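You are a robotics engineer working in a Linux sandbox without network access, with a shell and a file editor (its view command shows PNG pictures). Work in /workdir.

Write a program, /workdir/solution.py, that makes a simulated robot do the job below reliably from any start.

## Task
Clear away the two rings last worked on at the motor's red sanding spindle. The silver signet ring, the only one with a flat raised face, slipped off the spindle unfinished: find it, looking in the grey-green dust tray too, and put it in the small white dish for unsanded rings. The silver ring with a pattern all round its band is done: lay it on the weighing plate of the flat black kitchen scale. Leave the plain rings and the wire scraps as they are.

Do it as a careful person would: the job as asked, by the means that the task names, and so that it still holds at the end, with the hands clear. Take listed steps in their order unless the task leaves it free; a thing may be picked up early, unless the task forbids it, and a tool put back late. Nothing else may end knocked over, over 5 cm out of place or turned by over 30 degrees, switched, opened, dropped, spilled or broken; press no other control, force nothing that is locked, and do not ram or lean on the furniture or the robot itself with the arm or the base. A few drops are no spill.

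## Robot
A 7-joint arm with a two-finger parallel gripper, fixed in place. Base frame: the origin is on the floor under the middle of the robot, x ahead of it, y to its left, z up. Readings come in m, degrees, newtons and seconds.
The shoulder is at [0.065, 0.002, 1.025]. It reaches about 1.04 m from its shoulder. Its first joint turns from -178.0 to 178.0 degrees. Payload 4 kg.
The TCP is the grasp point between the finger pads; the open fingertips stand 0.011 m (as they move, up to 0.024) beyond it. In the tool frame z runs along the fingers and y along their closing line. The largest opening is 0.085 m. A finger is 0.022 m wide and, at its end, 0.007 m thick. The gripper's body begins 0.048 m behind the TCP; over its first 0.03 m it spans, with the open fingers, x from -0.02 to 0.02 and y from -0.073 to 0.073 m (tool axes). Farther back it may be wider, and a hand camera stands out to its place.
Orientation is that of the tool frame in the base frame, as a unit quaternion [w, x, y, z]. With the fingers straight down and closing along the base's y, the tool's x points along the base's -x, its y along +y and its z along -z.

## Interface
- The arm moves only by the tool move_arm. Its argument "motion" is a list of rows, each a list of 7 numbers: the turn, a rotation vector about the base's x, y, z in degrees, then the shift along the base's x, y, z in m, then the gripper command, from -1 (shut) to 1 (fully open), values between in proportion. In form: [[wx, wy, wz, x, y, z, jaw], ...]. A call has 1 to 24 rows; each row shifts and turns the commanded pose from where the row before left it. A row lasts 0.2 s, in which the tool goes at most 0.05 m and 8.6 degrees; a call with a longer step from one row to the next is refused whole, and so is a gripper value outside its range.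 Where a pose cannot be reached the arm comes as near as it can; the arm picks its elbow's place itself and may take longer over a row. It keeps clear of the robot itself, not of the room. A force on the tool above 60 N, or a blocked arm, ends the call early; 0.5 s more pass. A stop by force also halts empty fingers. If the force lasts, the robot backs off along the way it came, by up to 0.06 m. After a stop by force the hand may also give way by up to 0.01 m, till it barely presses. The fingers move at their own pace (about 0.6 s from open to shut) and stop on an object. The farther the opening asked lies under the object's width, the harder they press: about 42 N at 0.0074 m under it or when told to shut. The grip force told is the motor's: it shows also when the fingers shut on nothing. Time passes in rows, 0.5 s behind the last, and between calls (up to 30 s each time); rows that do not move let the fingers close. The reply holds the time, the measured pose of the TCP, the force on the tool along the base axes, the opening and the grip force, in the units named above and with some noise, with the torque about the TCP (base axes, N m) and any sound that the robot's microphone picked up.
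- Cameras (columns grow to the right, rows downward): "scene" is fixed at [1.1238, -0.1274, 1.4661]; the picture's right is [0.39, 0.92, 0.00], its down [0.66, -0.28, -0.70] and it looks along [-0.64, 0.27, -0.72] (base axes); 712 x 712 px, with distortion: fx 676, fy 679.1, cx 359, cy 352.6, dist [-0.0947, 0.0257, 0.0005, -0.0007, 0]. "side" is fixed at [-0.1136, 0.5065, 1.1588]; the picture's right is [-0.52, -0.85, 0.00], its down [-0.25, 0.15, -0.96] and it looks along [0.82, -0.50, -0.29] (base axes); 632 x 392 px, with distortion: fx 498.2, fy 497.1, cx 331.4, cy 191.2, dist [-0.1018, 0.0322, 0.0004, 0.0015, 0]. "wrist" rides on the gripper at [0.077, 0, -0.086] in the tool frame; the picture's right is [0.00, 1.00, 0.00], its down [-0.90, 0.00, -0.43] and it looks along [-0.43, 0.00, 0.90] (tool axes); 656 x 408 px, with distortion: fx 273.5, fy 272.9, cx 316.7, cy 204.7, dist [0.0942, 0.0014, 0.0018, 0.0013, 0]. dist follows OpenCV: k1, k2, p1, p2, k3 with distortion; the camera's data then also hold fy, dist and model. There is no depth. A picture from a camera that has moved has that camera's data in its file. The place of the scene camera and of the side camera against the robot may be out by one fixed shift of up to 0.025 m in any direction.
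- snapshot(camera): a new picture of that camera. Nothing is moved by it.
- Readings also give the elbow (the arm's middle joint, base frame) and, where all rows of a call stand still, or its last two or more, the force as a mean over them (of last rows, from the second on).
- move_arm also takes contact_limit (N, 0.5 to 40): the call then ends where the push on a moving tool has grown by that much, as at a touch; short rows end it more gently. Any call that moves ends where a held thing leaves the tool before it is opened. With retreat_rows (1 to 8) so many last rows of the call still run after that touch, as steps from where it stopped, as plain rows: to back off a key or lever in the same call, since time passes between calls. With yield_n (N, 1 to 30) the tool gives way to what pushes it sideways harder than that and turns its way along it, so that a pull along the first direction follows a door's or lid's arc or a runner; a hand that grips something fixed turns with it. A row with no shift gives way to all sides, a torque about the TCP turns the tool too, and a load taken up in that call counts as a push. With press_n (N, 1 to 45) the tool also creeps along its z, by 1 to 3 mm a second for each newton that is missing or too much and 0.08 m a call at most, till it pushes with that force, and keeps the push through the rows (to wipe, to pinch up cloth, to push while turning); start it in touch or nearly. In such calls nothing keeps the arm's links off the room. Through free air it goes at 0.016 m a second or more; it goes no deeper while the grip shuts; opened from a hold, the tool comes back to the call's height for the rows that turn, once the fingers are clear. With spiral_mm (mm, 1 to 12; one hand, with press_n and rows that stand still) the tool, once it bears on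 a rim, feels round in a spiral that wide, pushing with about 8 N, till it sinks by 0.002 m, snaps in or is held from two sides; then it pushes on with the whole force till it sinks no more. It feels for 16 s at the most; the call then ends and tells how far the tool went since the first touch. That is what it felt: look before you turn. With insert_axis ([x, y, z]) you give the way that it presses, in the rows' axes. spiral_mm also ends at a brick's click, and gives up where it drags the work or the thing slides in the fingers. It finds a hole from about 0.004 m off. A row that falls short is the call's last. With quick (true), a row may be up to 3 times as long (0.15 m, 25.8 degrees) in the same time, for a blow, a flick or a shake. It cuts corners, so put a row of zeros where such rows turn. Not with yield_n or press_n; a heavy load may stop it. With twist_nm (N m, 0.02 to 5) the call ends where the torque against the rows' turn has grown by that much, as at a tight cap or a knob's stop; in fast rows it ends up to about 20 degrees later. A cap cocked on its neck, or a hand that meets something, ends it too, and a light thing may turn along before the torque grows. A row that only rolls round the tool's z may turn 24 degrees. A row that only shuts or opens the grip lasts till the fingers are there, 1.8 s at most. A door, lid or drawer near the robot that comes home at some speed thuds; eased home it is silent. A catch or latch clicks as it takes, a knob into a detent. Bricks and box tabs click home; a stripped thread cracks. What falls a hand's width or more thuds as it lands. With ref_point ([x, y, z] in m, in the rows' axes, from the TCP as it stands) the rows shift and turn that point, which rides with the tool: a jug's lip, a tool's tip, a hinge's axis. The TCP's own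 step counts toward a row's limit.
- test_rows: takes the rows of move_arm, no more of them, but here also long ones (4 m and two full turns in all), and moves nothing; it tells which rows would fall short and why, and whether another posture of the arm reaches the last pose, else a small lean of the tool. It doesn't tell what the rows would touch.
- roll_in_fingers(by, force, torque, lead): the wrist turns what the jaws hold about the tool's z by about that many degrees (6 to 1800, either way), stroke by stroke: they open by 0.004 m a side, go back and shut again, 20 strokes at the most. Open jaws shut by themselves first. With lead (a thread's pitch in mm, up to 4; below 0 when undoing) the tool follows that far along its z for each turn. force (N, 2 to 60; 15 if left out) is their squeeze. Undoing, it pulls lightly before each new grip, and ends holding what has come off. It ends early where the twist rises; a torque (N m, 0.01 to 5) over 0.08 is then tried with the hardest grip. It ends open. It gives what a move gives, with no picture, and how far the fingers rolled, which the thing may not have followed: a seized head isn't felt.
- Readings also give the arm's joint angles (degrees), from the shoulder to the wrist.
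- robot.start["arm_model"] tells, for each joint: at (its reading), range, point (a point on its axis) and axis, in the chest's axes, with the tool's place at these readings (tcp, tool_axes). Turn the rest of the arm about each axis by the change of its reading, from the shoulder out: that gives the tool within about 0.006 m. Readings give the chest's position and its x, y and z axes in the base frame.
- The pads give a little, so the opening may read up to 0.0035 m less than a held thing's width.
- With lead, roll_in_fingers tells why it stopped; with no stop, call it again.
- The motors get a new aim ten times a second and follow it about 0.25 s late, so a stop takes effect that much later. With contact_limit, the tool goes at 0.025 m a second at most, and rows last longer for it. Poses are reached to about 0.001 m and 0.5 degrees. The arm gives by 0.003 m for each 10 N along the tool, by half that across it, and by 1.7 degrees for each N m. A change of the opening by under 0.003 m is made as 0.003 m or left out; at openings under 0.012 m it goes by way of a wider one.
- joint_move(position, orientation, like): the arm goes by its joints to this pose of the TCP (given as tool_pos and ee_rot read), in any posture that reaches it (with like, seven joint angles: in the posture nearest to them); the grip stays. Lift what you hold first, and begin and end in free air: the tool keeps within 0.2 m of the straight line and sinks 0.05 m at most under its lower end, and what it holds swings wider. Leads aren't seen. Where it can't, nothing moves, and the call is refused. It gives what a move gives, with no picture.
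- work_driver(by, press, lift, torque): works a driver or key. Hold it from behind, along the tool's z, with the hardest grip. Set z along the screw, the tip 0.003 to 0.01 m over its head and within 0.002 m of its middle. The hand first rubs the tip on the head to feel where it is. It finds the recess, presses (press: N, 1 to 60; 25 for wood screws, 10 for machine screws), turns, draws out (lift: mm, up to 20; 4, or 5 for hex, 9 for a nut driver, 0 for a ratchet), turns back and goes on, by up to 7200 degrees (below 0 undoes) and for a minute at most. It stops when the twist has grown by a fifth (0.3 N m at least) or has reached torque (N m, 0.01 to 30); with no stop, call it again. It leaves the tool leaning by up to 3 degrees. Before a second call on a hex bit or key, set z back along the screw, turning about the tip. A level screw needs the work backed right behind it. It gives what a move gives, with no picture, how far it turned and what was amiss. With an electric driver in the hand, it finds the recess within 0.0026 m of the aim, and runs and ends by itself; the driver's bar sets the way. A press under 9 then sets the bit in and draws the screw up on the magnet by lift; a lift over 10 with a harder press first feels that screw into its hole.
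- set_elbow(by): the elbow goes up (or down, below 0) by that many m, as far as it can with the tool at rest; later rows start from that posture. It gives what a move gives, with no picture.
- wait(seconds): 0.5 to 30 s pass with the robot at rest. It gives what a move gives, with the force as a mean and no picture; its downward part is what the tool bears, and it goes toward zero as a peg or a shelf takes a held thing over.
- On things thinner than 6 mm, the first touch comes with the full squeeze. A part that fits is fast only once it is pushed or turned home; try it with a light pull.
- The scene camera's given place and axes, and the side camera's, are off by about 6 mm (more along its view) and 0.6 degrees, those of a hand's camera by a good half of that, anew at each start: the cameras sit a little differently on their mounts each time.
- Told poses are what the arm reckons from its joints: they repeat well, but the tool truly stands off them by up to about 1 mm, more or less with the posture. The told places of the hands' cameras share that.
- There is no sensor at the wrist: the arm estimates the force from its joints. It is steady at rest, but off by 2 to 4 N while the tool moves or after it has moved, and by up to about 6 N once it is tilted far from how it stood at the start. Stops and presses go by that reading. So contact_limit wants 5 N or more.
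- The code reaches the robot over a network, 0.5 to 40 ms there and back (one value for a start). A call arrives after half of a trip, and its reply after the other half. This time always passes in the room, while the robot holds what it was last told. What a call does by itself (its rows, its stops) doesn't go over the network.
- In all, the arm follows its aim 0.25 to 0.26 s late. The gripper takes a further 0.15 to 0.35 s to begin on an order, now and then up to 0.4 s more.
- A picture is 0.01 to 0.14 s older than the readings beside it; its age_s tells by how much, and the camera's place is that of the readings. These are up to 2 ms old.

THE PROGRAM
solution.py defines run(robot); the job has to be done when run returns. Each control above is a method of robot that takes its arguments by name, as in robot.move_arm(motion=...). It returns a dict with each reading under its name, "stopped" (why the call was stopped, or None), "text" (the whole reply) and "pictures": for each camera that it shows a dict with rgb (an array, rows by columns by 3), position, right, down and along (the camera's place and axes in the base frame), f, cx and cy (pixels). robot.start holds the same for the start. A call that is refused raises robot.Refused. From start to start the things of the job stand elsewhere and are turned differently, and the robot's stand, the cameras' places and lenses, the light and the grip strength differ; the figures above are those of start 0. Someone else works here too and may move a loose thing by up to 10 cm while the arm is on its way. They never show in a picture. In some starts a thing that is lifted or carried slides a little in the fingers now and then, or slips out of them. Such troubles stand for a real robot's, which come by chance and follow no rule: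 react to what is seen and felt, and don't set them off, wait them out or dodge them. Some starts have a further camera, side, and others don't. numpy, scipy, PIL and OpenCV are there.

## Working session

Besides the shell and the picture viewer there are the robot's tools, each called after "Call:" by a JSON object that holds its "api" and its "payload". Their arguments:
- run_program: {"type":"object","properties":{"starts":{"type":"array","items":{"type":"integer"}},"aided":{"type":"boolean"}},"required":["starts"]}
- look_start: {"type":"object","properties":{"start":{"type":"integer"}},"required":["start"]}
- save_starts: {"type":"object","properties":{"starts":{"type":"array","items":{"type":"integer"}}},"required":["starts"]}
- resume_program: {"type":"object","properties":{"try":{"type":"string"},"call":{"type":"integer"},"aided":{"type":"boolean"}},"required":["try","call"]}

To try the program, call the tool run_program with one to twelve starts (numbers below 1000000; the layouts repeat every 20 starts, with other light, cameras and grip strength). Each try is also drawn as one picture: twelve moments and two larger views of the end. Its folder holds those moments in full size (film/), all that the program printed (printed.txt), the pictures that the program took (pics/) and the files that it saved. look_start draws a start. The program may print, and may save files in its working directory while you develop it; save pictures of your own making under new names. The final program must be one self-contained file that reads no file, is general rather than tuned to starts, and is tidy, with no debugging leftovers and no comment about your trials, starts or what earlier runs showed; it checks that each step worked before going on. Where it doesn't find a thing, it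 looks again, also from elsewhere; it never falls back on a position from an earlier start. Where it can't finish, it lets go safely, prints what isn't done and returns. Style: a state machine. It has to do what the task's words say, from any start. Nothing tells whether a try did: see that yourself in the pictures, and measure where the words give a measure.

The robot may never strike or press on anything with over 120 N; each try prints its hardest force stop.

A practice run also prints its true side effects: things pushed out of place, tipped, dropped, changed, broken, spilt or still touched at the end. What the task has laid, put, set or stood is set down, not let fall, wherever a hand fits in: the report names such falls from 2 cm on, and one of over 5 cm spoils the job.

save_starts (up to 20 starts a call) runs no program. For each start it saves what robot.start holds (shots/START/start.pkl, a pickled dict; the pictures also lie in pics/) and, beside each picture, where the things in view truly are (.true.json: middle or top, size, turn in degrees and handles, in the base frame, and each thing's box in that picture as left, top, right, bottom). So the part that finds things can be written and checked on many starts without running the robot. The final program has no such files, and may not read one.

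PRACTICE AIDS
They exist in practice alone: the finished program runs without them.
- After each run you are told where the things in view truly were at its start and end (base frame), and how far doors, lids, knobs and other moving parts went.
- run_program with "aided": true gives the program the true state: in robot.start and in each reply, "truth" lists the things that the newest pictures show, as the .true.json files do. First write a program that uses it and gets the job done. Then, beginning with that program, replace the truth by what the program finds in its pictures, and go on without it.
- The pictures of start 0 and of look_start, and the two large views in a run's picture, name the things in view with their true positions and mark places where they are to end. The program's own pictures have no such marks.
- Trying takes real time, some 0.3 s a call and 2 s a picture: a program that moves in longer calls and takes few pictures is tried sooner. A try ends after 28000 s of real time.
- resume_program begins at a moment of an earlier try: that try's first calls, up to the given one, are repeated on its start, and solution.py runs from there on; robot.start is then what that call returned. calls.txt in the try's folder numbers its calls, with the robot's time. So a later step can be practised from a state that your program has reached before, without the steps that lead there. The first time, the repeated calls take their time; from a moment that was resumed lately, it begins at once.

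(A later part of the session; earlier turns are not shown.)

Call:
{"api": "run_program", "payload": {"starts": [202,203]}}

```text
start 202: the program ran to its end; ended at 225 s after 114 calls; force stops 0; side effects: none; picture: runs/010_start202/film.png
truly, at the start (base frame, m): large polished silver signet ring middle [0.539, 0.32, 0.77], turned -90.0 degrees; casting dish middle [0.693, 0.006, 0.769], turned 70.0 degrees; large patterned polished silver ring middle [0.471, 0.214, 0.767], turned -47.0 degrees; kitchen scale pan top [0.508, -0.161, 0.778], turned -94.0 degrees; mid-size wide plain polished silver ring middle [0.455, 0.159, 0.772], turned -167.0 degrees; mid-size wide plain polished silver ring middle [0.456, 0.146, 0.766], turned 147.0 degrees; mid-size wide plain cast silver ring middle [0.482, 0.137, 0.765], turned -90.0 degrees; paint brush middle [0.465, 0.005, 0.768], turned 6.0 degrees; small narrow plain cast silver ring middle [0.503, 0.196, 0.765], turned -90.0 degrees; sanding spindle middle [0.461, 0.368, 0.845], turned to 0.0 degrees (shut 0.0, open 360.0); red polishing mop middle [0.635, 0.194, 0.769], turned -90.0 degrees; upper newspaper sheet middle [0.54, 0.268, 0.761], its own corners [[0.343, 0.435, 0.761], [0.352, 0.091, 0.765], [0.737, 0.1, 0.764], [0.728, 0.445, 0.766]], 100% lying open; small narrow plain cast silver ring middle [0.402, 0.292, 0.764], turned -90.0 degrees; brown wire scrap middle [0.445, 0.307, 0.765], turned -90.0 degrees; lower newspaper sheet middle [0.542, 0.29, 0.76], its own corners [[0.345, 0.441, 0.76], [0.37, 0.112, 0.76], [0.738, 0.139, 0.761], [0.714, 0.468, 0.761]], 100% lying open; kitchen scale middle [0.49, -0.16, 0.769], turned -94.0 degrees
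truly, at the end (base frame, m): large polished silver signet ring middle [0.682, 0.011, 0.77], turned -130.0 degrees; casting dish middle [0.693, 0.006, 0.769], turned 70.0 degrees; large patterned polished silver ring middle [0.505, -0.164, 0.785], turned -44.0 degrees; kitchen scale pan top [0.508, -0.161, 0.778], turned -94.0 degrees; sanding spindle middle [0.461, 0.368, 0.845], turned to 0.0 degrees (shut 0.0, open 360.0); mid-size wide plain polished silver ring middle [0.455, 0.159, 0.772], turned -167.0 degrees; small narrow plain cast silver ring middle [0.503, 0.196, 0.765], turned -90.0 degrees; mid-size wide plain polished silver ring middle [0.456, 0.146, 0.766], turned 147.0 degrees; brown wire scrap middle [0.543, 0.209, 0.762], turned -90.0 degrees; mid-size wide plain cast silver ring middle [0.482, 0.137, 0.765], turned -90.0 degrees; brown wire scrap middle [0.445, 0.307, 0.765], turned -90.0 degrees; upper newspaper sheet middle [0.54, 0.268, 0.761], its own corners [[0.343, 0.435, 0.761], [0.352, 0.091, 0.765], [0.737, 0.1, 0.764], [0.728, 0.445, 0.766]], 100% lying open; dust tray middle [0.528, 0.329, 0.783], turned -87.0 degrees; lower newspaper sheet middle [0.542, 0.29, 0.76], its own corners [[0.345, 0.441, 0.76], [0.37, 0.112, 0.76], [0.738, 0.139, 0.761], [0.714, 0.468, 0.761]], 100% lying open; small narrow plain cast silver ring middle [0.402, 0.292, 0.764], turned -90.0 degrees; wire scrap middle [0.45, 0.348, 0.765], turned -90.0 degrees
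truly, parts that move: sanding spindle turns from 0 (shut) to 360 (open) degrees: 0 at the start, 0 to 0 on the way, 0 at the end; kitchen scale tare button slides from 0 (shut) to 2 (open) mm: -0 at the start, -0 to -0 on the way, -0 at the end; lock bolt slides from 0 (shut) to 14 (open) mm: -0 at the start, -0 to -0 on the way, -0 at the end; table drawer slides from 0 (shut) to 330 (open) mm: 92 at the start, 92 to 92 on the way, 92 at the end
done: the signet ring to the white dish
done: the patterned ring to the kitchen scale

start 203: the program ran to its end; ended at 239 s after 121 calls; force stops 0; side effects: none; picture: runs/010_start203/film.png
truly, at the start (base frame, m): large polished silver signet ring middle [0.539, 0.37, 0.77], turned -90.0 degrees; casting dish middle [0.754, 0.053, 0.769], turned -154.0 degrees; large patterned polished silver ring middle [0.439, 0.252, 0.767], turned 54.0 degrees; kitchen scale pan top [0.508, -0.111, 0.778], turned -94.0 degrees; mid-size wide plain polished silver ring middle [0.455, 0.209, 0.772], turned -167.0 degrees; mid-size wide plain polished silver ring middle [0.456, 0.196, 0.766], turned 147.0 degrees; mid-size wide plain cast silver ring middle [0.482, 0.187, 0.765], turned -90.0 degrees; small narrow plain cast silver ring middle [0.503, 0.246, 0.765], turned -90.0 degrees; paint brush middle [0.465, 0.055, 0.768], turned 6.0 degrees; small narrow plain cast silver ring middle [0.402, 0.342, 0.764], turned -90.0 degrees; sanding spindle middle [0.461, 0.418, 0.845], turned to 0.0 degrees (shut 0.0, open 360.0); brown wire scrap middle [0.445, 0.357, 0.765], turned -90.0 degrees; upper newspaper sheet middle [0.54, 0.318, 0.761], its own corners [[0.343, 0.485, 0.761], [0.352, 0.141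, 0.765], [0.737, 0.15, 0.764], [0.728, 0.495, 0.766]], 100% lying open; lower newspaper sheet middle [0.542, 0.34, 0.76], its own corners [[0.345, 0.491, 0.76], [0.37, 0.162, 0.76], [0.738, 0.189, 0.761], [0.714, 0.518, 0.761]], 100% lying open; wire scrap middle [0.45, 0.398, 0.765], turned -90.0 degrees; dust tray middle [0.529, 0.379, 0.783], turned -87.0 degrees
truly, at the end (base frame, m): large polished silver signet ring middle [0.753, 0.053, 0.77], turned -100.0 degrees; casting dish middle [0.754, 0.053, 0.769], turned -154.0 degrees; large patterned polished silver ring middle [0.506, -0.112, 0.785], turned -23.0 degrees; kitchen scale pan top [0.508, -0.111, 0.778], turned -94.0 degrees; mid-size wide plain polished silver ring middle [0.455, 0.209, 0.772], turned -167.0 degrees; sanding spindle middle [0.461, 0.418, 0.845], turned to 0.0 degrees (shut 0.0, open 360.0); mid-size wide plain polished silver ring middle [0.456, 0.196, 0.766], turned 147.0 degrees; mid-size wide plain cast silver ring middle [0.482, 0.187, 0.765], turned -90.0 degrees; small narrow plain cast silver ring middle [0.503, 0.246, 0.765], turned -90.0 degrees; brown wire scrap middle [0.543, 0.259, 0.762], turned -90.0 degrees; upper newspaper sheet middle [0.54, 0.318, 0.761], its own corners [[0.343, 0.485, 0.761], [0.352, 0.141, 0.765], [0.737, 0.15, 0.764], [0.728, 0.495, 0.766]], 100% lying open; brown wire scrap middle [0.445, 0.357, 0.765], turned -90.0 degrees; lower newspaper sheet middle [0.542, 0.34, 0.76], its own corners [[0.345, 0.491, 0.76], [0.37, 0.162, 0.76], [0.738, 0.189, 0.761], [0.714, 0.518, 0.761]], 100% lying open; small narrow plain cast silver ring middle [0.402, 0.342, 0.764], turned -90.0 degrees; red polishing mop middle [0.635, 0.244, 0.769], turned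 -90.0 degrees; dust tray middle [0.529, 0.379, 0.783], turned -87.0 degrees
truly, parts that move: sanding spindle turns from 0 (shut) to 360 (open) degrees: 0 at the start, 0 to 0 on the way, 0 at the end; kitchen scale tare button slides from 0 (shut) to 2 (open) mm: -0 at the start, -0 to -0 on the way, -0 at the end; table drawer slides from 0 (shut) to 330 (open) mm: 92 at the start, 92 to 92 on the way, 92 at the end
done: the signet ring to the white dish
done: the patterned ring to the kitchen scale
```

```bash
cd /workdir; cat runs/010_start202/notes.txt
```

```text
== READY None t 0.0 cpu 1 pic 0
== SURVEY None t 8.8 cpu 1 pic 0
  box white dish 0.90 [0.694 0.006 0.761] 70
  box blue dish 0.86 [ 0.714 -0.167  0.761] 85
  box kitchen scale 0.66 [ 0.491 -0.162  0.761] 355
  box dust tray 0.64 [0.528 0.326 0.761] 3
== NEXT_RING None t 26.1 cpu 12 pic 7
== CHECK_GOAL signet ring t 26.1 cpu 12 pic 7
  box white dish 0.87 [0.695 0.006 0.761] 70
  box blue dish 0.88 [ 0.714 -0.164  0.761] 86
  rings at [0.694 0.006 0.764] 0.07 4 level 0.7613
     sc0.80 [0.7191 0.03   0.7695] r11.30 b10.4 t2 p7 flat sd6.2 pd4.7
     sc0.78 [ 0.6976 -0.0314  0.7685] r10.38 b8.5 t2 p8 flat sd11.8 pd10.8
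== SEARCH signet ring t 50.0 cpu 18 pic 11
  box dust tray 0.57 [0.527 0.33  0.761] 3
  rings at [0.528 0.326 0.761] 0.12 4 level 0.7614
     sc0.97 [0.5395 0.3202 0.7703] r11.39 b11.8 t10 p7 flat sd1.0 pd4.5
     sc0.79 [0.4715 0.2131 0.7682] r11.44 b13.7 t1 p29 flat sd7.6 pd1.9
== SEARCH signet ring t 67.1 cpu 26 pic 15
== EXAMINE signet ring t 67.1 cpu 26 pic 15
  box dust tray 0.66 [0.528 0.33  0.762] 3
  rings at [0.539 0.32  0.77 ] 0.07 4 level 0.7617
     sc0.99 [0.5395 0.3203 0.7704] r11.51 b11.5 t12 p9 flat sd0.2 pd5.2
== GRASP signet ring t 85.0 cpu 34 pic 19
  plan [0.5395 0.3203 0.792 ] yaw 26 pitch 0 0.036 gap 11.3
  move True {'contact_limit': 8} [0.5401, 0.3192, 0.831] None w 0.036 [-0.4, 0.5, 2.3] 
  shift [-0. -0.  0.]
  move True {'pace': 0.004, 'contact_limit': 8} [0.5397, 0.32, 0.7904] None w 0.036 [-1.3, -2.0, 2.0] 
  move True {} [0.5397, 0.3201, 0.7905] None w 0.0244 [-1.3, -1.9, 2.3] 
  move True {'pace': 0.015} [0.5399, 0.3196, 0.826] None w 0.0244 [1.0, -0.8, 0.7] 
== CARRY signet ring t 105.4 cpu 34 pic 20
  plan [0.6827 0.0116 0.7916] yaw -14 pitch 0 0.034 gap 5.0
  move True {'pace': 0.03} [0.6836, 0.011, 0.8256] None w 0.0244 [1.3, -0.6, 1.9] 
  hoverbox 0.76 [0.695 0.005 0.761]
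== SET_DOWN signet ring t 109.6 cpu 34 pic 21
  move True {'contact_limit': 6} [0.6827, 0.011, 0.798] None w 0.0244 [0.9, -1.9, 2.0] 
  move False {'pace': 0.002, 'contact_limit': 6} [0.6831, 0.011, 0.7901] stopped in row 8: the force on the tool changed by as much as was asked; the commanded pose now lies on the row's line, as far along as the tool got w 0.0244 [-0.3, -0.2, 3.7] [7.4, 56.6, 14.1, 64.3, -13.2, 60.3, -7.0]
  early -0.0014820380018781831
== CHECK_GOAL signet ring t 115.9 cpu 34 pic 21
  box white dish 0.86 [0.695 0.005 0.762] 70
  box blue dish 0.86 [ 0.714 -0.164  0.762] 86
  rings at [0.695 0.006 0.764] 0.07 4 level 0.7617
     sc0.83 [0.7192 0.03   0.7696] r11.38 b9.8 t1 p8 flat sd7.1 pd5.2
     sc0.77 [ 0.6978 -0.0315  0.7687] r10.44 b8.1 t0 p8 flat sd12.2 pd10.8
     sc0.62 [0.6837 0.0114 0.77  ] r11.90 b10.8 t7 p6 flat sd2.5 pd4.5
== NEXT_RING signet ring t 130.1 cpu 39 pic 25
== CHECK_GOAL patterned ring t 130.1 cpu 39 pic 25
  box kitchen scale 0.65 [ 0.489 -0.162  0.762] 356
  rings at [ 0.509 -0.163  0.778] 0.07 4 level 0.7617
== SEARCH patterned ring t 144.9 cpu 42 pic 29
== EXAMINE patterned ring t 144.9 cpu 42 pic 29
  box dust tray 0.55 [0.527 0.33  0.762] 3
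  rings at [0.471 0.213 0.768] 0.07 4 level 0.7617
     sc0.95 [0.504  0.1959 0.7655] r10.06 b7.7 t3 p11 flat sd14.0 pd13.5
     sc0.95 [0.4716 0.2135 0.7681] r11.48 b12.9 t1 p108 flat sd9.8 pd0.6
     sc0.67 [0.4569 0.146  0.7665] r10.69 b9.7 t7 p26 flat sd7.5 pd7.8
     sc0.47 [0.4877 0.211  0.7879] r10.02 b12.0 t2 p83 STEEP sd13.1 pd11.5
== GRASP patterned ring t 160.1 cpu 46 pic 33
  plan [0.4792 0.2099 0.7913] yaw -26 pitch -20 0.036 gap 1.7
  move True {'contact_limit': 8} [0.4892, 0.2035, 0.8296] None w 0.0369 [1.5, 0.0, 1.2] 
  shift [-0.3 -0.   0. ]
  move True {'pace': 0.004, 'contact_limit': 8} [0.4764, 0.2098, 0.7924] None w 0.0369 [2.7, -0.7, 1.1] 
  move True {} [0.4765, 0.2098, 0.7925] None w 0.024 [2.6, -0.8, 1.3] 
  move True {'pace': 0.015} [0.4935, 0.2011, 0.8435] None w 0.024 [-0.1, 0.8, 0.8] 
== CARRY patterned ring t 180.0 cpu 47 pic 34
  plan [ 0.5143 -0.1664  0.8085] yaw -23 pitch -20 0.034 gap 48.7
  move True {'pace': 0.03} [0.521, -0.1702, 0.8367] None w 0.024 [1.8, -0.9, 0.9] 
  hoverbox 0.64 [ 0.488 -0.161  0.762]
== SET_DOWN patterned ring t 183.8 cpu 47 pic 35
  move True {'contact_limit': 6} [0.5137, -0.1668, 0.8165] None w 0.024 [0.7, 0.4, 2.1] 
  move False {'pace': 0.002, 'contact_limit': 6} [0.5115, -0.1666, 0.8095] stopped in row 7: the force on the tool changed by as much as was asked; the commanded pose now lies on the row's line, as far along as the tool got w 0.024 [0.8, 0.0, 0.9] [-10.9, 52.9, 19.6, 74.1, -15.0, 76.0, 8.8]
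  early 0.0010410412462227292
== CHECK_GOAL patterned ring t 190.0 cpu 47 pic 35
  box kitchen scale 0.66 [ 0.489 -0.162  0.762] 355
  rings at [ 0.507 -0.163  0.779] 0.07 4 level 0.7617
     sc1.00 [ 0.5059 -0.1646  0.7857] r11.38 b13.7 t2 p121 flat sd10.2 pd0.4
== NEXT_RING patterned ring t 204.6 cpu 50 pic 39
== CHECK_GOAL signet ring t 204.6 cpu 50 pic 39
  box white dish 0.86 [0.695 0.006 0.762] 70
  box blue dish 0.86 [ 0.714 -0.164  0.762] 85
  rings at [0.695 0.005 0.765] 0.07 4 level 0.7617
     sc0.80 [0.7192 0.0302 0.7697] r11.32 b10.1 t3 p7 flat sd6.0 pd4.9
     sc0.80 [ 0.6977 -0.0313  0.7688] r10.36 b8.2 t1 p9 flat sd12.2 pd11.1
     sc0.60 [0.6837 0.0117 0.7702] r11.91 b11.1 t6 p7 flat sd2.8 pd4.2
== NEXT_RING signet ring t 218.1 cpu 54 pic 43
== LEAVE signet ring t 218.1 cpu 54 pic 43
```

View /workdir/runs/010_start202/film.png

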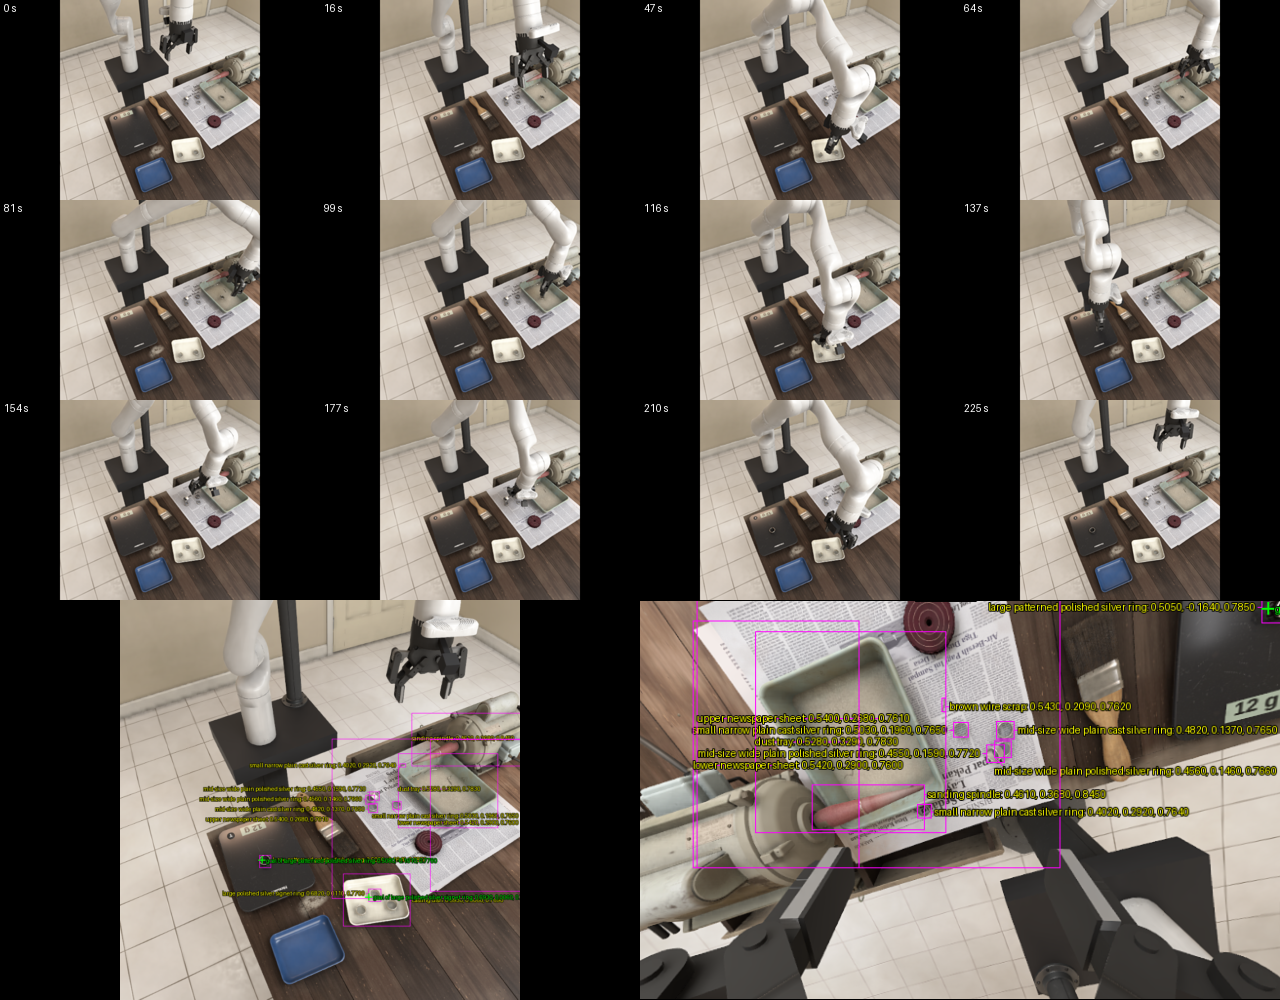

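Call:
{"api": "run_program", "payload": {"starts": [3100,4211,5312,6414,7516,8605,9707,10809], "aided": true}}

```text
start 3100: the program ran to its end; ended at 236 s after 121 calls; force stops 0; side effects: none; picture: runs/011_start3100/film.png
truly, at the start (base frame, m): large polished silver signet ring middle [0.589, 0.42, 0.77], turned -90.0 degrees; casting dish middle [0.804, 0.074, 0.769], turned -7.0 degrees; large patterned polished silver ring middle [0.52, 0.3, 0.767], turned -90.0 degrees; kitchen scale pan top [0.558, -0.061, 0.778], turned -94.0 degrees; mid-size wide plain polished silver ring middle [0.505, 0.259, 0.772], turned -167.0 degrees; paint brush middle [0.515, 0.105, 0.768], turned 6.0 degrees; mid-size wide plain polished silver ring middle [0.506, 0.247, 0.766], turned 147.0 degrees; mid-size wide plain cast silver ring middle [0.532, 0.237, 0.765], turned -90.0 degrees; small narrow plain cast silver ring middle [0.553, 0.296, 0.765], turned -90.0 degrees; small narrow plain cast silver ring middle [0.452, 0.392, 0.764], turned -90.0 degrees; sanding spindle middle [0.511, 0.468, 0.845], turned to 0.0 degrees (shut 0.0, open 360.0); kitchen scale middle [0.54, -0.06, 0.769], turned -94.0 degrees; brown wire scrap middle [0.495, 0.407, 0.765], turned -90.0 degrees; kitchen scale tare button middle [0.45, -0.109, 0.779], slid to -0.0 (shut 0.0, open 0.002); upper newspaper sheet middle [0.59, 0.368, 0.761], its own corners [[0.394, 0.535, 0.761], [0.402, 0.191, 0.765], [0.787, 0.2, 0.764], [0.778, 0.545, 0.766]], 100% lying open; lower newspaper sheet middle [0.592, 0.39, 0.76], its own corners [[0.395, 0.541, 0.76], [0.42, 0.212, 0.76], [0.789, 0.239, 0.761], [0.764, 0.568, 0.761]], 100% lying open
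truly, at the end (base frame, m): large polished silver signet ring middle [0.807, 0.076, 0.77], turned -130.0 degrees; casting dish middle [0.805, 0.074, 0.769], turned -7.0 degrees; large patterned polished silver ring middle [0.556, -0.064, 0.785], turned -87.0 degrees; kitchen scale pan top [0.558, -0.061, 0.778], turned -94.0 degrees; mid-size wide plain polished silver ring middle [0.505, 0.259, 0.772], turned -167.0 degrees; mid-size wide plain polished silver ring middle [0.506, 0.247, 0.766], turned 147.0 degrees; mid-size wide plain cast silver ring middle [0.532, 0.237, 0.765], turned -90.0 degrees; small narrow plain cast silver ring middle [0.553, 0.296, 0.765], turned -90.0 degrees; paint brush middle [0.515, 0.105, 0.768], turned 6.0 degrees; sanding spindle middle [0.511, 0.468, 0.845], turned to 0.0 degrees (shut 0.0, open 360.0); brown wire scrap middle [0.593, 0.309, 0.762], turned -90.0 degrees; small narrow plain cast silver ring middle [0.452, 0.392, 0.764], turned -90.0 degrees; brown wire scrap middle [0.495, 0.407, 0.765], turned -90.0 degrees; upper newspaper sheet middle [0.59, 0.368, 0.761], its own corners [[0.394, 0.535, 0.761], [0.402, 0.191, 0.765], [0.787, 0.2, 0.764], [0.778, 0.545, 0.766]], 100% lying open; lower newspaper sheet middle [0.592, 0.39, 0.76], its own corners [[0.395, 0.541, 0.76], [0.42, 0.212, 0.76], [0.789, 0.239, 0.761], [0.764, 0.568, 0.761]], 100% lying open; red polishing mop middle [0.685, 0.294, 0.769], turned -90.0 degrees
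truly, parts that move: sanding spindle turns from 0 (shut) to 360 (open) degrees: 0 at the start, 0 to 0 on the way, 0 at the end; kitchen scale tare button slides from 0 (shut) to 2 (open) mm: -0 at the start, -0 to -0 on the way, -0 at the end
done: the signet ring to the white dish
done: the patterned ring to the kitchen scale

start 4211: the program ran to its end; ended at 241 s after 121 calls; force stops 0; side effects: none; picture: runs/011_start4211/film.png
truly, at the start (base frame, m): large polished silver signet ring middle [0.589, 0.37, 0.77], turned -90.0 degrees; casting dish middle [0.799, 0.042, 0.769], turned -90.0 degrees; large patterned polished silver ring middle [0.52, 0.25, 0.767], turned -90.0 degrees; kitchen scale pan top [0.558, -0.111, 0.778], turned -94.0 degrees; kitchen scale tare button middle [0.45, -0.159, 0.779], slid to -0.0 (shut 0.0, open 0.002); kitchen scale middle [0.54, -0.11, 0.769], turned -94.0 degrees; paint brush middle [0.515, 0.055, 0.768], turned 6.0 degrees; dish for sanded rings middle [0.765, -0.115, 0.769], turned -95.0 degrees; large wide plain cast silver ring middle [0.784, 0.01, 0.769], turned -77.0 degrees
truly, at the end (base frame, m): large polished silver signet ring middle [0.812, 0.042, 0.77], turned -115.0 degrees; casting dish middle [0.799, 0.042, 0.769], turned -90.0 degrees; large patterned polished silver ring middle [0.556, -0.114, 0.785], turned -51.0 degrees; kitchen scale pan top [0.558, -0.111, 0.778], turned -94.0 degrees; mid-size wide plain polished silver ring middle [0.505, 0.209, 0.772], turned -167.0 degrees; sanding spindle middle [0.511, 0.418, 0.845], turned to 0.0 degrees (shut 0.0, open 360.0); mid-size wide plain polished silver ring middle [0.506, 0.197, 0.766], turned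 147.0 degrees; mid-size wide plain cast silver ring middle [0.532, 0.187, 0.765], turned -90.0 degrees; small narrow plain cast silver ring middle [0.553, 0.246, 0.765], turned -90.0 degrees; small narrow plain cast silver ring middle [0.452, 0.342, 0.764], turned -90.0 degrees; brown wire scrap middle [0.593, 0.259, 0.762], turned -90.0 degrees; brown wire scrap middle [0.495, 0.357, 0.765], turned -90.0 degrees; upper newspaper sheet middle [0.59, 0.318, 0.761], its own corners [[0.393, 0.485, 0.761], [0.402, 0.141, 0.765], [0.787, 0.15, 0.764], [0.778, 0.495, 0.766]], 100% lying open; paint brush middle [0.515, 0.055, 0.768], turned 6.0 degrees; lower newspaper sheet middle [0.592, 0.34, 0.76], its own corners [[0.395, 0.491, 0.76], [0.42, 0.162, 0.76], [0.788, 0.189, 0.761], [0.764, 0.518, 0.761]], 100% lying open; dust tray middle [0.578, 0.379, 0.783], turned -87.0 degrees
truly, parts that move: kitchen scale tare button slides from 0 (shut) to 2 (open) mm: -0 at the start, -0 to -0 on the way, -0 at the end; sanding spindle turns from 0 (shut) to 360 (open) degrees: 0 at the start, 0 to 0 on the way, 0 at the end; lock bolt slides from 0 (shut) to 14 (open) mm: -0 at the start, -0 to -0 on the way, -0 at the end
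done: the signet ring to the white dish
done: the patterned ring to the kitchen scale

start 5312: the program ran to its end; ended at 238 s after 121 calls; force stops 0; side effects: none; picture: runs/011_start5312/film.png
truly, at the start (base frame, m): large polished silver signet ring middle [0.489, 0.37, 0.77], turned -90.0 degrees; casting dish middle [0.701, 0.029, 0.769], turned -14.0 degrees; large patterned polished silver ring middle [0.42, 0.25, 0.767], turned -90.0 degrees; kitchen scale pan top [0.458, -0.111, 0.778], turned -94.0 degrees; paint brush middle [0.415, 0.055, 0.768], turned 6.0 degrees; kitchen scale middle [0.44, -0.11, 0.769], turned -94.0 degrees; mid-size wide plain cast silver ring middle [0.432, 0.187, 0.765], turned -90.0 degrees; mid-size wide plain polished silver ring middle [0.406, 0.197, 0.766], turned 147.0 degrees; mid-size wide plain polished silver ring middle [0.405, 0.209, 0.772], turned -167.0 degrees; kitchen scale tare button middle [0.35, -0.159, 0.779], slid to -0.0 (shut 0.0, open 0.002); small narrow plain cast silver ring middle [0.665, 0.02, 0.768], turned -135.0 degrees; small narrow plain cast silver ring middle [0.453, 0.246, 0.765], turned -90.0 degrees; red polishing mop middle [0.585, 0.244, 0.769], turned -90.0 degrees; dish for sanded rings middle [0.665, -0.115, 0.769], turned -95.0 degrees; large wide plain cast silver ring middle [0.728, 0.006, 0.769], turned -1.0 degrees; upper newspaper sheet middle [0.49, 0.318, 0.761], its own corners [[0.293, 0.485, 0.761], [0.302, 0.141, 0.765], [0.687, 0.15, 0.764], [0.678, 0.495, 0.766]], 100% lying open
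truly, at the end (base frame, m): large polished silver signet ring middle [0.701, 0.04, 0.77], turned -47.0 degrees; casting dish middle [0.702, 0.029, 0.769], turned -14.0 degrees; large patterned polished silver ring middle [0.455, -0.112, 0.785], turned -136.0 degrees; kitchen scale pan top [0.458, -0.111, 0.778], turned -94.0 degrees; mid-size wide plain polished silver ring middle [0.405, 0.209, 0.772], turned -167.0 degrees; sanding spindle middle [0.411, 0.418, 0.845], turned to 0.0 degrees (shut 0.0, open 360.0); small narrow plain cast silver ring middle [0.453, 0.246, 0.765], turned -90.0 degrees; mid-size wide plain cast silver ring middle [0.432, 0.187, 0.765], turned -90.0 degrees; mid-size wide plain polished silver ring middle [0.406, 0.197, 0.766], turned 147.0 degrees; red polishing mop middle [0.585, 0.244, 0.769], turned -90.0 degrees; upper newspaper sheet middle [0.49, 0.318, 0.761], its own corners [[0.293, 0.485, 0.761], [0.302, 0.141, 0.765], [0.687, 0.15, 0.764], [0.678, 0.495, 0.766]], 100% lying open; lower newspaper sheet middle [0.492, 0.34, 0.76], its own corners [[0.295, 0.491, 0.76], [0.32, 0.162, 0.76], [0.688, 0.189, 0.761], [0.664, 0.518, 0.761]], 100% lying open; dust tray middle [0.479, 0.379, 0.783], turned -87.0 degrees; brown wire scrap middle [0.395, 0.357, 0.765], turned -90.0 degrees; paint brush middle [0.415, 0.055, 0.768], turned 6.0 degrees; small narrow plain cast silver ring middle [0.352, 0.342, 0.764], turned -90.0 degrees
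truly, parts that move: kitchen scale tare button slides from 0 (shut) to 2 (open) mm: -0 at the start, -0 to -0 on the way, -0 at the end; sanding spindle turns from 0 (shut) to 360 (open) degrees: 0 at the start, 0 to 0 on the way, 0 at the end
done: the signet ring to the white dish
done: the patterned ring to the kitchen scale

start 6414: the program ran to its end; ended at 245 s after 122 calls; force stops 0; side effects: none; picture: runs/011_start6414/film.png
truly, at the start (base frame, m): large polished silver signet ring middle [0.589, 0.42, 0.77], turned -90.0 degrees; casting dish middle [0.801, 0.106, 0.769], turned 105.0 degrees; large patterned polished silver ring middle [0.52, 0.3, 0.767], turned -90.0 degrees; kitchen scale pan top [0.558, -0.061, 0.778], turned -94.0 degrees; sanding spindle middle [0.511, 0.468, 0.845], turned to 0.0 degrees (shut 0.0, open 360.0); small narrow plain cast silver ring middle [0.452, 0.392, 0.764], turned -90.0 degrees; brown wire scrap middle [0.495, 0.407, 0.765], turned -90.0 degrees; mid-size wide plain polished silver ring middle [0.505, 0.259, 0.772], turned -167.0 degrees; wire scrap middle [0.5, 0.448, 0.765], turned -90.0 degrees; mid-size wide plain polished silver ring middle [0.506, 0.247, 0.766], turned 147.0 degrees; wire scrap middle [0.498, 0.485, 0.765], turned -90.0 degrees; mid-size wide plain cast silver ring middle [0.532, 0.237, 0.765], turned -90.0 degrees; small narrow plain cast silver ring middle [0.553, 0.296, 0.765], turned -90.0 degrees; wire scrap middle [0.555, 0.478, 0.765], turned -90.0 degrees; dust tray middle [0.579, 0.429, 0.783], turned -87.0 degrees; lock bolt middle [0.327, 0.596, 0.721], slid to -0.0 (shut 0.0, open 0.014)
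truly, at the end (base frame, m): large polished silver signet ring middle [0.791, 0.099, 0.77], turned -102.0 degrees; casting dish middle [0.801, 0.106, 0.769], turned 105.0 degrees; large patterned polished silver ring middle [0.556, -0.064, 0.785], turned -46.0 degrees; kitchen scale pan top [0.558, -0.061, 0.778], turned -94.0 degrees; mid-size wide plain polished silver ring middle [0.505, 0.259, 0.772], turned -167.0 degrees; mid-size wide plain polished silver ring middle [0.506, 0.247, 0.766], turned 147.0 degrees; mid-size wide plain cast silver ring middle [0.532, 0.237, 0.765], turned -90.0 degrees; small narrow plain cast silver ring middle [0.553, 0.296, 0.765], turned -90.0 degrees; paint brush middle [0.515, 0.105, 0.768], turned 6.0 degrees; sanding spindle middle [0.511, 0.468, 0.845], turned to 0.0 degrees (shut 0.0, open 360.0); brown wire scrap middle [0.593, 0.309, 0.762], turned -90.0 degrees; small narrow plain cast silver ring middle [0.452, 0.392, 0.764], turned -90.0 degrees; brown wire scrap middle [0.495, 0.407, 0.765], turned -90.0 degrees; upper newspaper sheet middle [0.59, 0.368, 0.761], its own corners [[0.394, 0.535, 0.761], [0.402, 0.191, 0.765], [0.787, 0.2, 0.764], [0.778, 0.545, 0.766]], 100% lying open; lower newspaper sheet middle [0.592, 0.39, 0.76], its own corners [[0.395, 0.541, 0.76], [0.42, 0.212, 0.76], [0.789, 0.239, 0.761], [0.764, 0.568, 0.761]], 100% lying open; red polishing mop middle [0.685, 0.294, 0.769], turned -90.0 degrees
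truly, parts that move: sanding spindle turns from 0 (shut) to 360 (open) degrees: 0 at the start, 0 to 0 on the way, 0 at the end; lock bolt slides from 0 (shut) to 14 (open) mm: -0 at the start, -0 to -0 on the way, -0 at the end; kitchen scale tare button slides from 0 (shut) to 2 (open) mm: -0 at the start, -0 to -0 on the way, -0 at the end
done: the signet ring to the white dish
done: the patterned ring to the kitchen scale

start 7516: the program ran to its end; ended at 244 s after 122 calls; force stops 0; side effects: none; picture: runs/011_start7516/film.png
truly, at the start (base frame, m): large polished silver signet ring middle [0.539, 0.42, 0.77], turned -90.0 degrees; casting dish middle [0.757, 0.084, 0.769], turned 14.0 degrees; large patterned polished silver ring middle [0.47, 0.3, 0.767], turned -90.0 degrees; kitchen scale pan top [0.508, -0.061, 0.778], turned -94.0 degrees; sanding spindle middle [0.461, 0.468, 0.845], turned to 0.0 degrees (shut 0.0, open 360.0); small narrow plain cast silver ring middle [0.402, 0.392, 0.764], turned -90.0 degrees; mid-size wide plain polished silver ring middle [0.455, 0.259, 0.772], turned -167.0 degrees; mid-size wide plain polished silver ring middle [0.456, 0.247, 0.766], turned 147.0 degrees; mid-size wide plain cast silver ring middle [0.482, 0.237, 0.765], turned -90.0 degrees; small narrow plain cast silver ring middle [0.503, 0.296, 0.765], turned -90.0 degrees; wire scrap middle [0.45, 0.448, 0.765], turned -90.0 degrees; wire scrap middle [0.448, 0.485, 0.765], turned -90.0 degrees; dust tray middle [0.529, 0.429, 0.783], turned -87.0 degrees; upper newspaper sheet middle [0.54, 0.368, 0.761], its own corners [[0.344, 0.535, 0.761], [0.352, 0.191, 0.765], [0.737, 0.2, 0.764], [0.728, 0.545, 0.766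]], 100% lying open; lower newspaper sheet middle [0.542, 0.39, 0.76], its own corners [[0.345, 0.541, 0.76], [0.37, 0.212, 0.76], [0.739, 0.239, 0.761], [0.714, 0.568, 0.761]], 100% lying open; wire scrap middle [0.505, 0.478, 0.765], turned -90.0 degrees
truly, at the end (base frame, m): large polished silver signet ring middle [0.751, 0.094, 0.77], turned -11.0 degrees; casting dish middle [0.757, 0.084, 0.769], turned 14.0 degrees; large patterned polished silver ring middle [0.509, -0.063, 0.785], turned -49.0 degrees; kitchen scale pan top [0.508, -0.061, 0.778], turned -94.0 degrees; mid-size wide plain polished silver ring middle [0.455, 0.259, 0.772], turned -167.0 degrees; mid-size wide plain cast silver ring middle [0.482, 0.237, 0.765], turned -90.0 degrees; mid-size wide plain polished silver ring middle [0.456, 0.247, 0.766], turned 147.0 degrees; small narrow plain cast silver ring middle [0.503, 0.296, 0.765], turned -90.0 degrees; paint brush middle [0.465, 0.105, 0.768], turned 6.0 degrees; brown wire scrap middle [0.543, 0.309, 0.762], turned -90.0 degrees; sanding spindle middle [0.461, 0.468, 0.845], turned to 0.0 degrees (shut 0.0, open 360.0); red polishing mop middle [0.635, 0.294, 0.769], turned -90.0 degrees; upper newspaper sheet middle [0.54, 0.368, 0.761], its own corners [[0.344, 0.535, 0.761], [0.352, 0.191, 0.765], [0.737, 0.2, 0.764], [0.728, 0.545, 0.766]], 100% lying open; lower newspaper sheet middle [0.542, 0.39, 0.76], its own corners [[0.345, 0.541, 0.76], [0.37, 0.212, 0.76], [0.739, 0.239, 0.761], [0.714, 0.568, 0.761]], 100% lying open; small narrow plain cast silver ring middle [0.402, 0.392, 0.764], turned -90.0 degrees; dust tray middle [0.529, 0.429, 0.783], turned -87.0 degrees
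truly, parts that move: sanding spindle turns from 0 (shut) to 360 (open) degrees: 0 at the start, 0 to 0 on the way, 0 at the end; kitchen scale tare button slides from 0 (shut) to 2 (open) mm: -0 at the start, -0 to -0 on the way, -0 at the end
done: the signet ring to the white dish
done: the patterned ring to the kitchen scale

start 8605: the program ran to its end; ended at 227 s after 114 calls; force stops 0; side effects: none; picture: runs/011_start8605/film.png
truly, at the start (base frame, m): large polished silver signet ring middle [0.539, 0.32, 0.77], turned -90.0 degrees; casting dish middle [0.761, -0.002, 0.769], turned 33.0 degrees; large patterned polished silver ring middle [0.457, 0.206, 0.767], turned -130.0 degrees; kitchen scale pan top [0.508, -0.161, 0.778], turned -94.0 degrees; kitchen scale tare button middle [0.4, -0.209, 0.779], slid to -0.0 (shut 0.0, open 0.002); kitchen scale middle [0.49, -0.16, 0.769], turned -94.0 degrees; paint brush middle [0.465, 0.005, 0.768], turned 6.0 degrees
truly, at the end (base frame, m): large polished silver signet ring middle [0.757, 0.008, 0.77], turned -165.0 degrees; casting dish middle [0.761, -0.002, 0.769], turned 33.0 degrees; large patterned polished silver ring middle [0.508, -0.164, 0.785], turned -88.0 degrees; kitchen scale pan top [0.508, -0.161, 0.778], turned -94.0 degrees; sanding spindle middle [0.461, 0.368, 0.845], turned to 0.0 degrees (shut 0.0, open 360.0); mid-size wide plain polished silver ring middle [0.455, 0.159, 0.772], turned -167.0 degrees; small narrow plain cast silver ring middle [0.503, 0.196, 0.765], turned -90.0 degrees; mid-size wide plain polished silver ring middle [0.456, 0.147, 0.766], turned 147.0 degrees; brown wire scrap middle [0.543, 0.209, 0.762], turned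 -90.0 degrees; mid-size wide plain cast silver ring middle [0.482, 0.137, 0.765], turned -90.0 degrees; brown wire scrap middle [0.445, 0.307, 0.765], turned -90.0 degrees; upper newspaper sheet middle [0.54, 0.268, 0.761], its own corners [[0.343, 0.435, 0.761], [0.352, 0.091, 0.765], [0.737, 0.1, 0.764], [0.728, 0.445, 0.766]], 100% lying open; dust tray middle [0.528, 0.33, 0.783], turned -87.0 degrees; small narrow plain cast silver ring middle [0.402, 0.292, 0.764], turned -90.0 degrees; lower newspaper sheet middle [0.542, 0.29, 0.76], its own corners [[0.345, 0.441, 0.76], [0.369, 0.112, 0.76], [0.738, 0.139, 0.761], [0.714, 0.469, 0.761]], 100% lying open; wire scrap middle [0.45, 0.349, 0.765], turned -90.0 degrees
truly, parts that move: kitchen scale tare button slides from 0 (shut) to 2 (open) mm: -0 at the start, -0 to -0 on the way, -0 at the end; sanding spindle turns from 0 (shut) to 360 (open) degrees: 0 at the start, 0 to 0 on the way, 0 at the end; lock bolt slides from 0 (shut) to 14 (open) mm: -0 at the start, -0 to -0 on the way, -0 at the end
done: the signet ring to the white dish
done: the patterned ring to the kitchen scale

start 9707: the program ran to its end; ended at 236 s after 121 calls; force stops 0; side effects: none; picture: runs/011_start9707/film.png
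truly, at the start (base frame, m): large polished silver signet ring middle [0.539, 0.32, 0.77], turned -90.0 degrees; casting dish middle [0.69, -0.028, 0.769], turned -175.0 degrees; large patterned polished silver ring middle [0.455, 0.198, 0.767], turned 61.0 degrees; kitchen scale pan top [0.508, -0.161, 0.778], turned -94.0 degrees; kitchen scale tare button middle [0.4, -0.209, 0.779], slid to -0.0 (shut 0.0, open 0.002); kitchen scale middle [0.49, -0.16, 0.769], turned -94.0 degrees; dish for sanded rings middle [0.715, -0.165, 0.769], turned -95.0 degrees; paint brush middle [0.465, 0.005, 0.768], turned 6.0 degrees; large wide plain cast silver ring middle [0.657, -0.016, 0.769], turned -162.0 degrees; small narrow plain cast silver ring middle [0.721, -0.008, 0.768], turned 64.0 degrees
truly, at the end (base frame, m): large polished silver signet ring middle [0.686, -0.028, 0.77], turned -94.0 degrees; casting dish middle [0.691, -0.028, 0.769], turned -174.0 degrees; large patterned polished silver ring middle [0.506, -0.162, 0.785], turned 51.0 degrees; kitchen scale pan top [0.508, -0.161, 0.778], turned -94.0 degrees; sanding spindle middle [0.461, 0.368, 0.845], turned to 0.0 degrees (shut 0.0, open 360.0); mid-size wide plain polished silver ring middle [0.455, 0.159, 0.772], turned -167.0 degrees; small narrow plain cast silver ring middle [0.503, 0.196, 0.765], turned -90.0 degrees; mid-size wide plain polished silver ring middle [0.456, 0.147, 0.766], turned 147.0 degrees; brown wire scrap middle [0.543, 0.209, 0.762], turned -90.0 degrees; mid-size wide plain cast silver ring middle [0.482, 0.137, 0.765], turned -90.0 degrees; brown wire scrap middle [0.445, 0.307, 0.765], turned -90.0 degrees; upper newspaper sheet middle [0.54, 0.268, 0.761],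 its own corners [[0.343, 0.435, 0.761], [0.352, 0.091, 0.765], [0.737, 0.1, 0.764], [0.728, 0.445, 0.766]], 100% lying open; dust tray middle [0.529, 0.329, 0.783], turned -87.0 degrees; lower newspaper sheet middle [0.542, 0.29, 0.76], its own corners [[0.345, 0.441, 0.76], [0.369, 0.112, 0.76], [0.738, 0.139, 0.761], [0.714, 0.468, 0.761]], 100% lying open; small narrow plain cast silver ring middle [0.402, 0.292, 0.764], turned -90.0 degrees; wire scrap middle [0.45, 0.348, 0.765], turned -90.0 degrees
truly, parts that move: kitchen scale tare button slides from 0 (shut) to 2 (open) mm: -0 at the start, -0 to -0 on the way, -0 at the end; sanding spindle turns from 0 (shut) to 360 (open) degrees: 0 at the start, 0 to 0 on the way, 0 at the end; lock bolt slides from 0 (shut) to 14 (open) mm: -0 at the start, -0 to -0 on the way, -0 at the end
done: the signet ring to the white dish
done: the patterned ring to the kitchen scale

start 10809: the program ran to its end; ended at 251 s after 129 calls; force stops 0; side effects: none; picture: runs/011_start10809/film.png
truly, at the start (base frame, m): large polished silver signet ring middle [0.489, 0.42, 0.77], turned -90.0 degrees; casting dish middle [0.713, 0.096, 0.769], turned -105.0 degrees; large patterned polished silver ring middle [0.393, 0.303, 0.767], turned -44.0 degrees; kitchen scale pan top [0.458, -0.061, 0.778], turned -94.0 degrees; sanding spindle middle [0.411, 0.468, 0.845], turned to 0.0 degrees (shut 0.0, open 360.0); small narrow plain cast silver ring middle [0.352, 0.392, 0.764], turned -90.0 degrees; mid-size wide plain polished silver ring middle [0.405, 0.259, 0.772], turned -167.0 degrees; mid-size wide plain polished silver ring middle [0.406, 0.247, 0.766], turned 147.0 degrees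; wire scrap middle [0.4, 0.448, 0.765], turned -90.0 degrees; small narrow plain cast silver ring middle [0.453, 0.296, 0.765], turned -90.0 degrees; mid-size wide plain cast silver ring middle [0.432, 0.237, 0.765], turned -90.0 degrees; wire scrap middle [0.398, 0.485, 0.765], turned -90.0 degrees; dust tray middle [0.479, 0.429, 0.783], turned -87.0 degrees; upper newspaper sheet middle [0.49, 0.368, 0.761], its own corners [[0.294, 0.535, 0.761], [0.302, 0.191, 0.765], [0.687, 0.2, 0.764], [0.678, 0.545, 0.766]], 100% lying open; wire scrap middle [0.455, 0.478, 0.765], turned -90.0 degrees; lower newspaper sheet middle [0.492, 0.39, 0.76], its own corners [[0.295, 0.541, 0.76], [0.32, 0.212, 0.76], [0.689, 0.239, 0.761], [0.664, 0.568, 0.761]], 100% lying open
truly, at the end (base frame, m): large polished silver signet ring middle [0.726, 0.098, 0.77], turned -129.0 degrees; casting dish middle [0.713, 0.096, 0.769], turned -105.0 degrees; large patterned polished silver ring middle [0.458, -0.06, 0.785], turned -105.0 degrees; kitchen scale pan top [0.458, -0.061, 0.778], turned -94.0 degrees; mid-size wide plain cast silver ring middle [0.432, 0.237, 0.765], turned -90.0 degrees; mid-size wide plain polished silver ring middle [0.405, 0.259, 0.772], turned -167.0 degrees; mid-size wide plain polished silver ring middle [0.406, 0.247, 0.766], turned 147.0 degrees; small narrow plain cast silver ring middle [0.453, 0.296, 0.765], turned -90.0 degrees; paint brush middle [0.415, 0.105, 0.768], turned 6.0 degrees; red polishing mop middle [0.585, 0.294, 0.769], turned -90.0 degrees; sanding spindle middle [0.411, 0.468, 0.845], turned to 0.0 degrees (shut 0.0, open 360.0); upper newspaper sheet middle [0.49, 0.368, 0.761], its own corners [[0.293, 0.535, 0.761],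 [0.302, 0.191, 0.765], [0.687, 0.2, 0.764], [0.678, 0.545, 0.766]], 100% lying open; lower newspaper sheet middle [0.492, 0.39, 0.76], its own corners [[0.295, 0.541, 0.76], [0.32, 0.212, 0.76], [0.688, 0.239, 0.761], [0.664, 0.568, 0.761]], 100% lying open; dust tray middle [0.479, 0.429, 0.783], turned -87.0 degrees; small narrow plain cast silver ring middle [0.352, 0.392, 0.764], turned -90.0 degrees; small narrow plain cast silver ring middle [0.706, 0.132, 0.768], turned 134.0 degrees
truly, parts that move: sanding spindle turns from 0 (shut) to 360 (open) degrees: 0 at the start, 0 to 0 on the way, 0 at the end; kitchen scale tare button slides from 0 (shut) to 2 (open) mm: -0 at the start, -0 to -0 on the way, -0 at the end; table drawer slides from 0 (shut) to 330 (open) mm: 92 at the start, 92 to 92 on the way, 92 at the end
done: the signet ring to the white dish
done: the patterned ring to the kitchen scale
```

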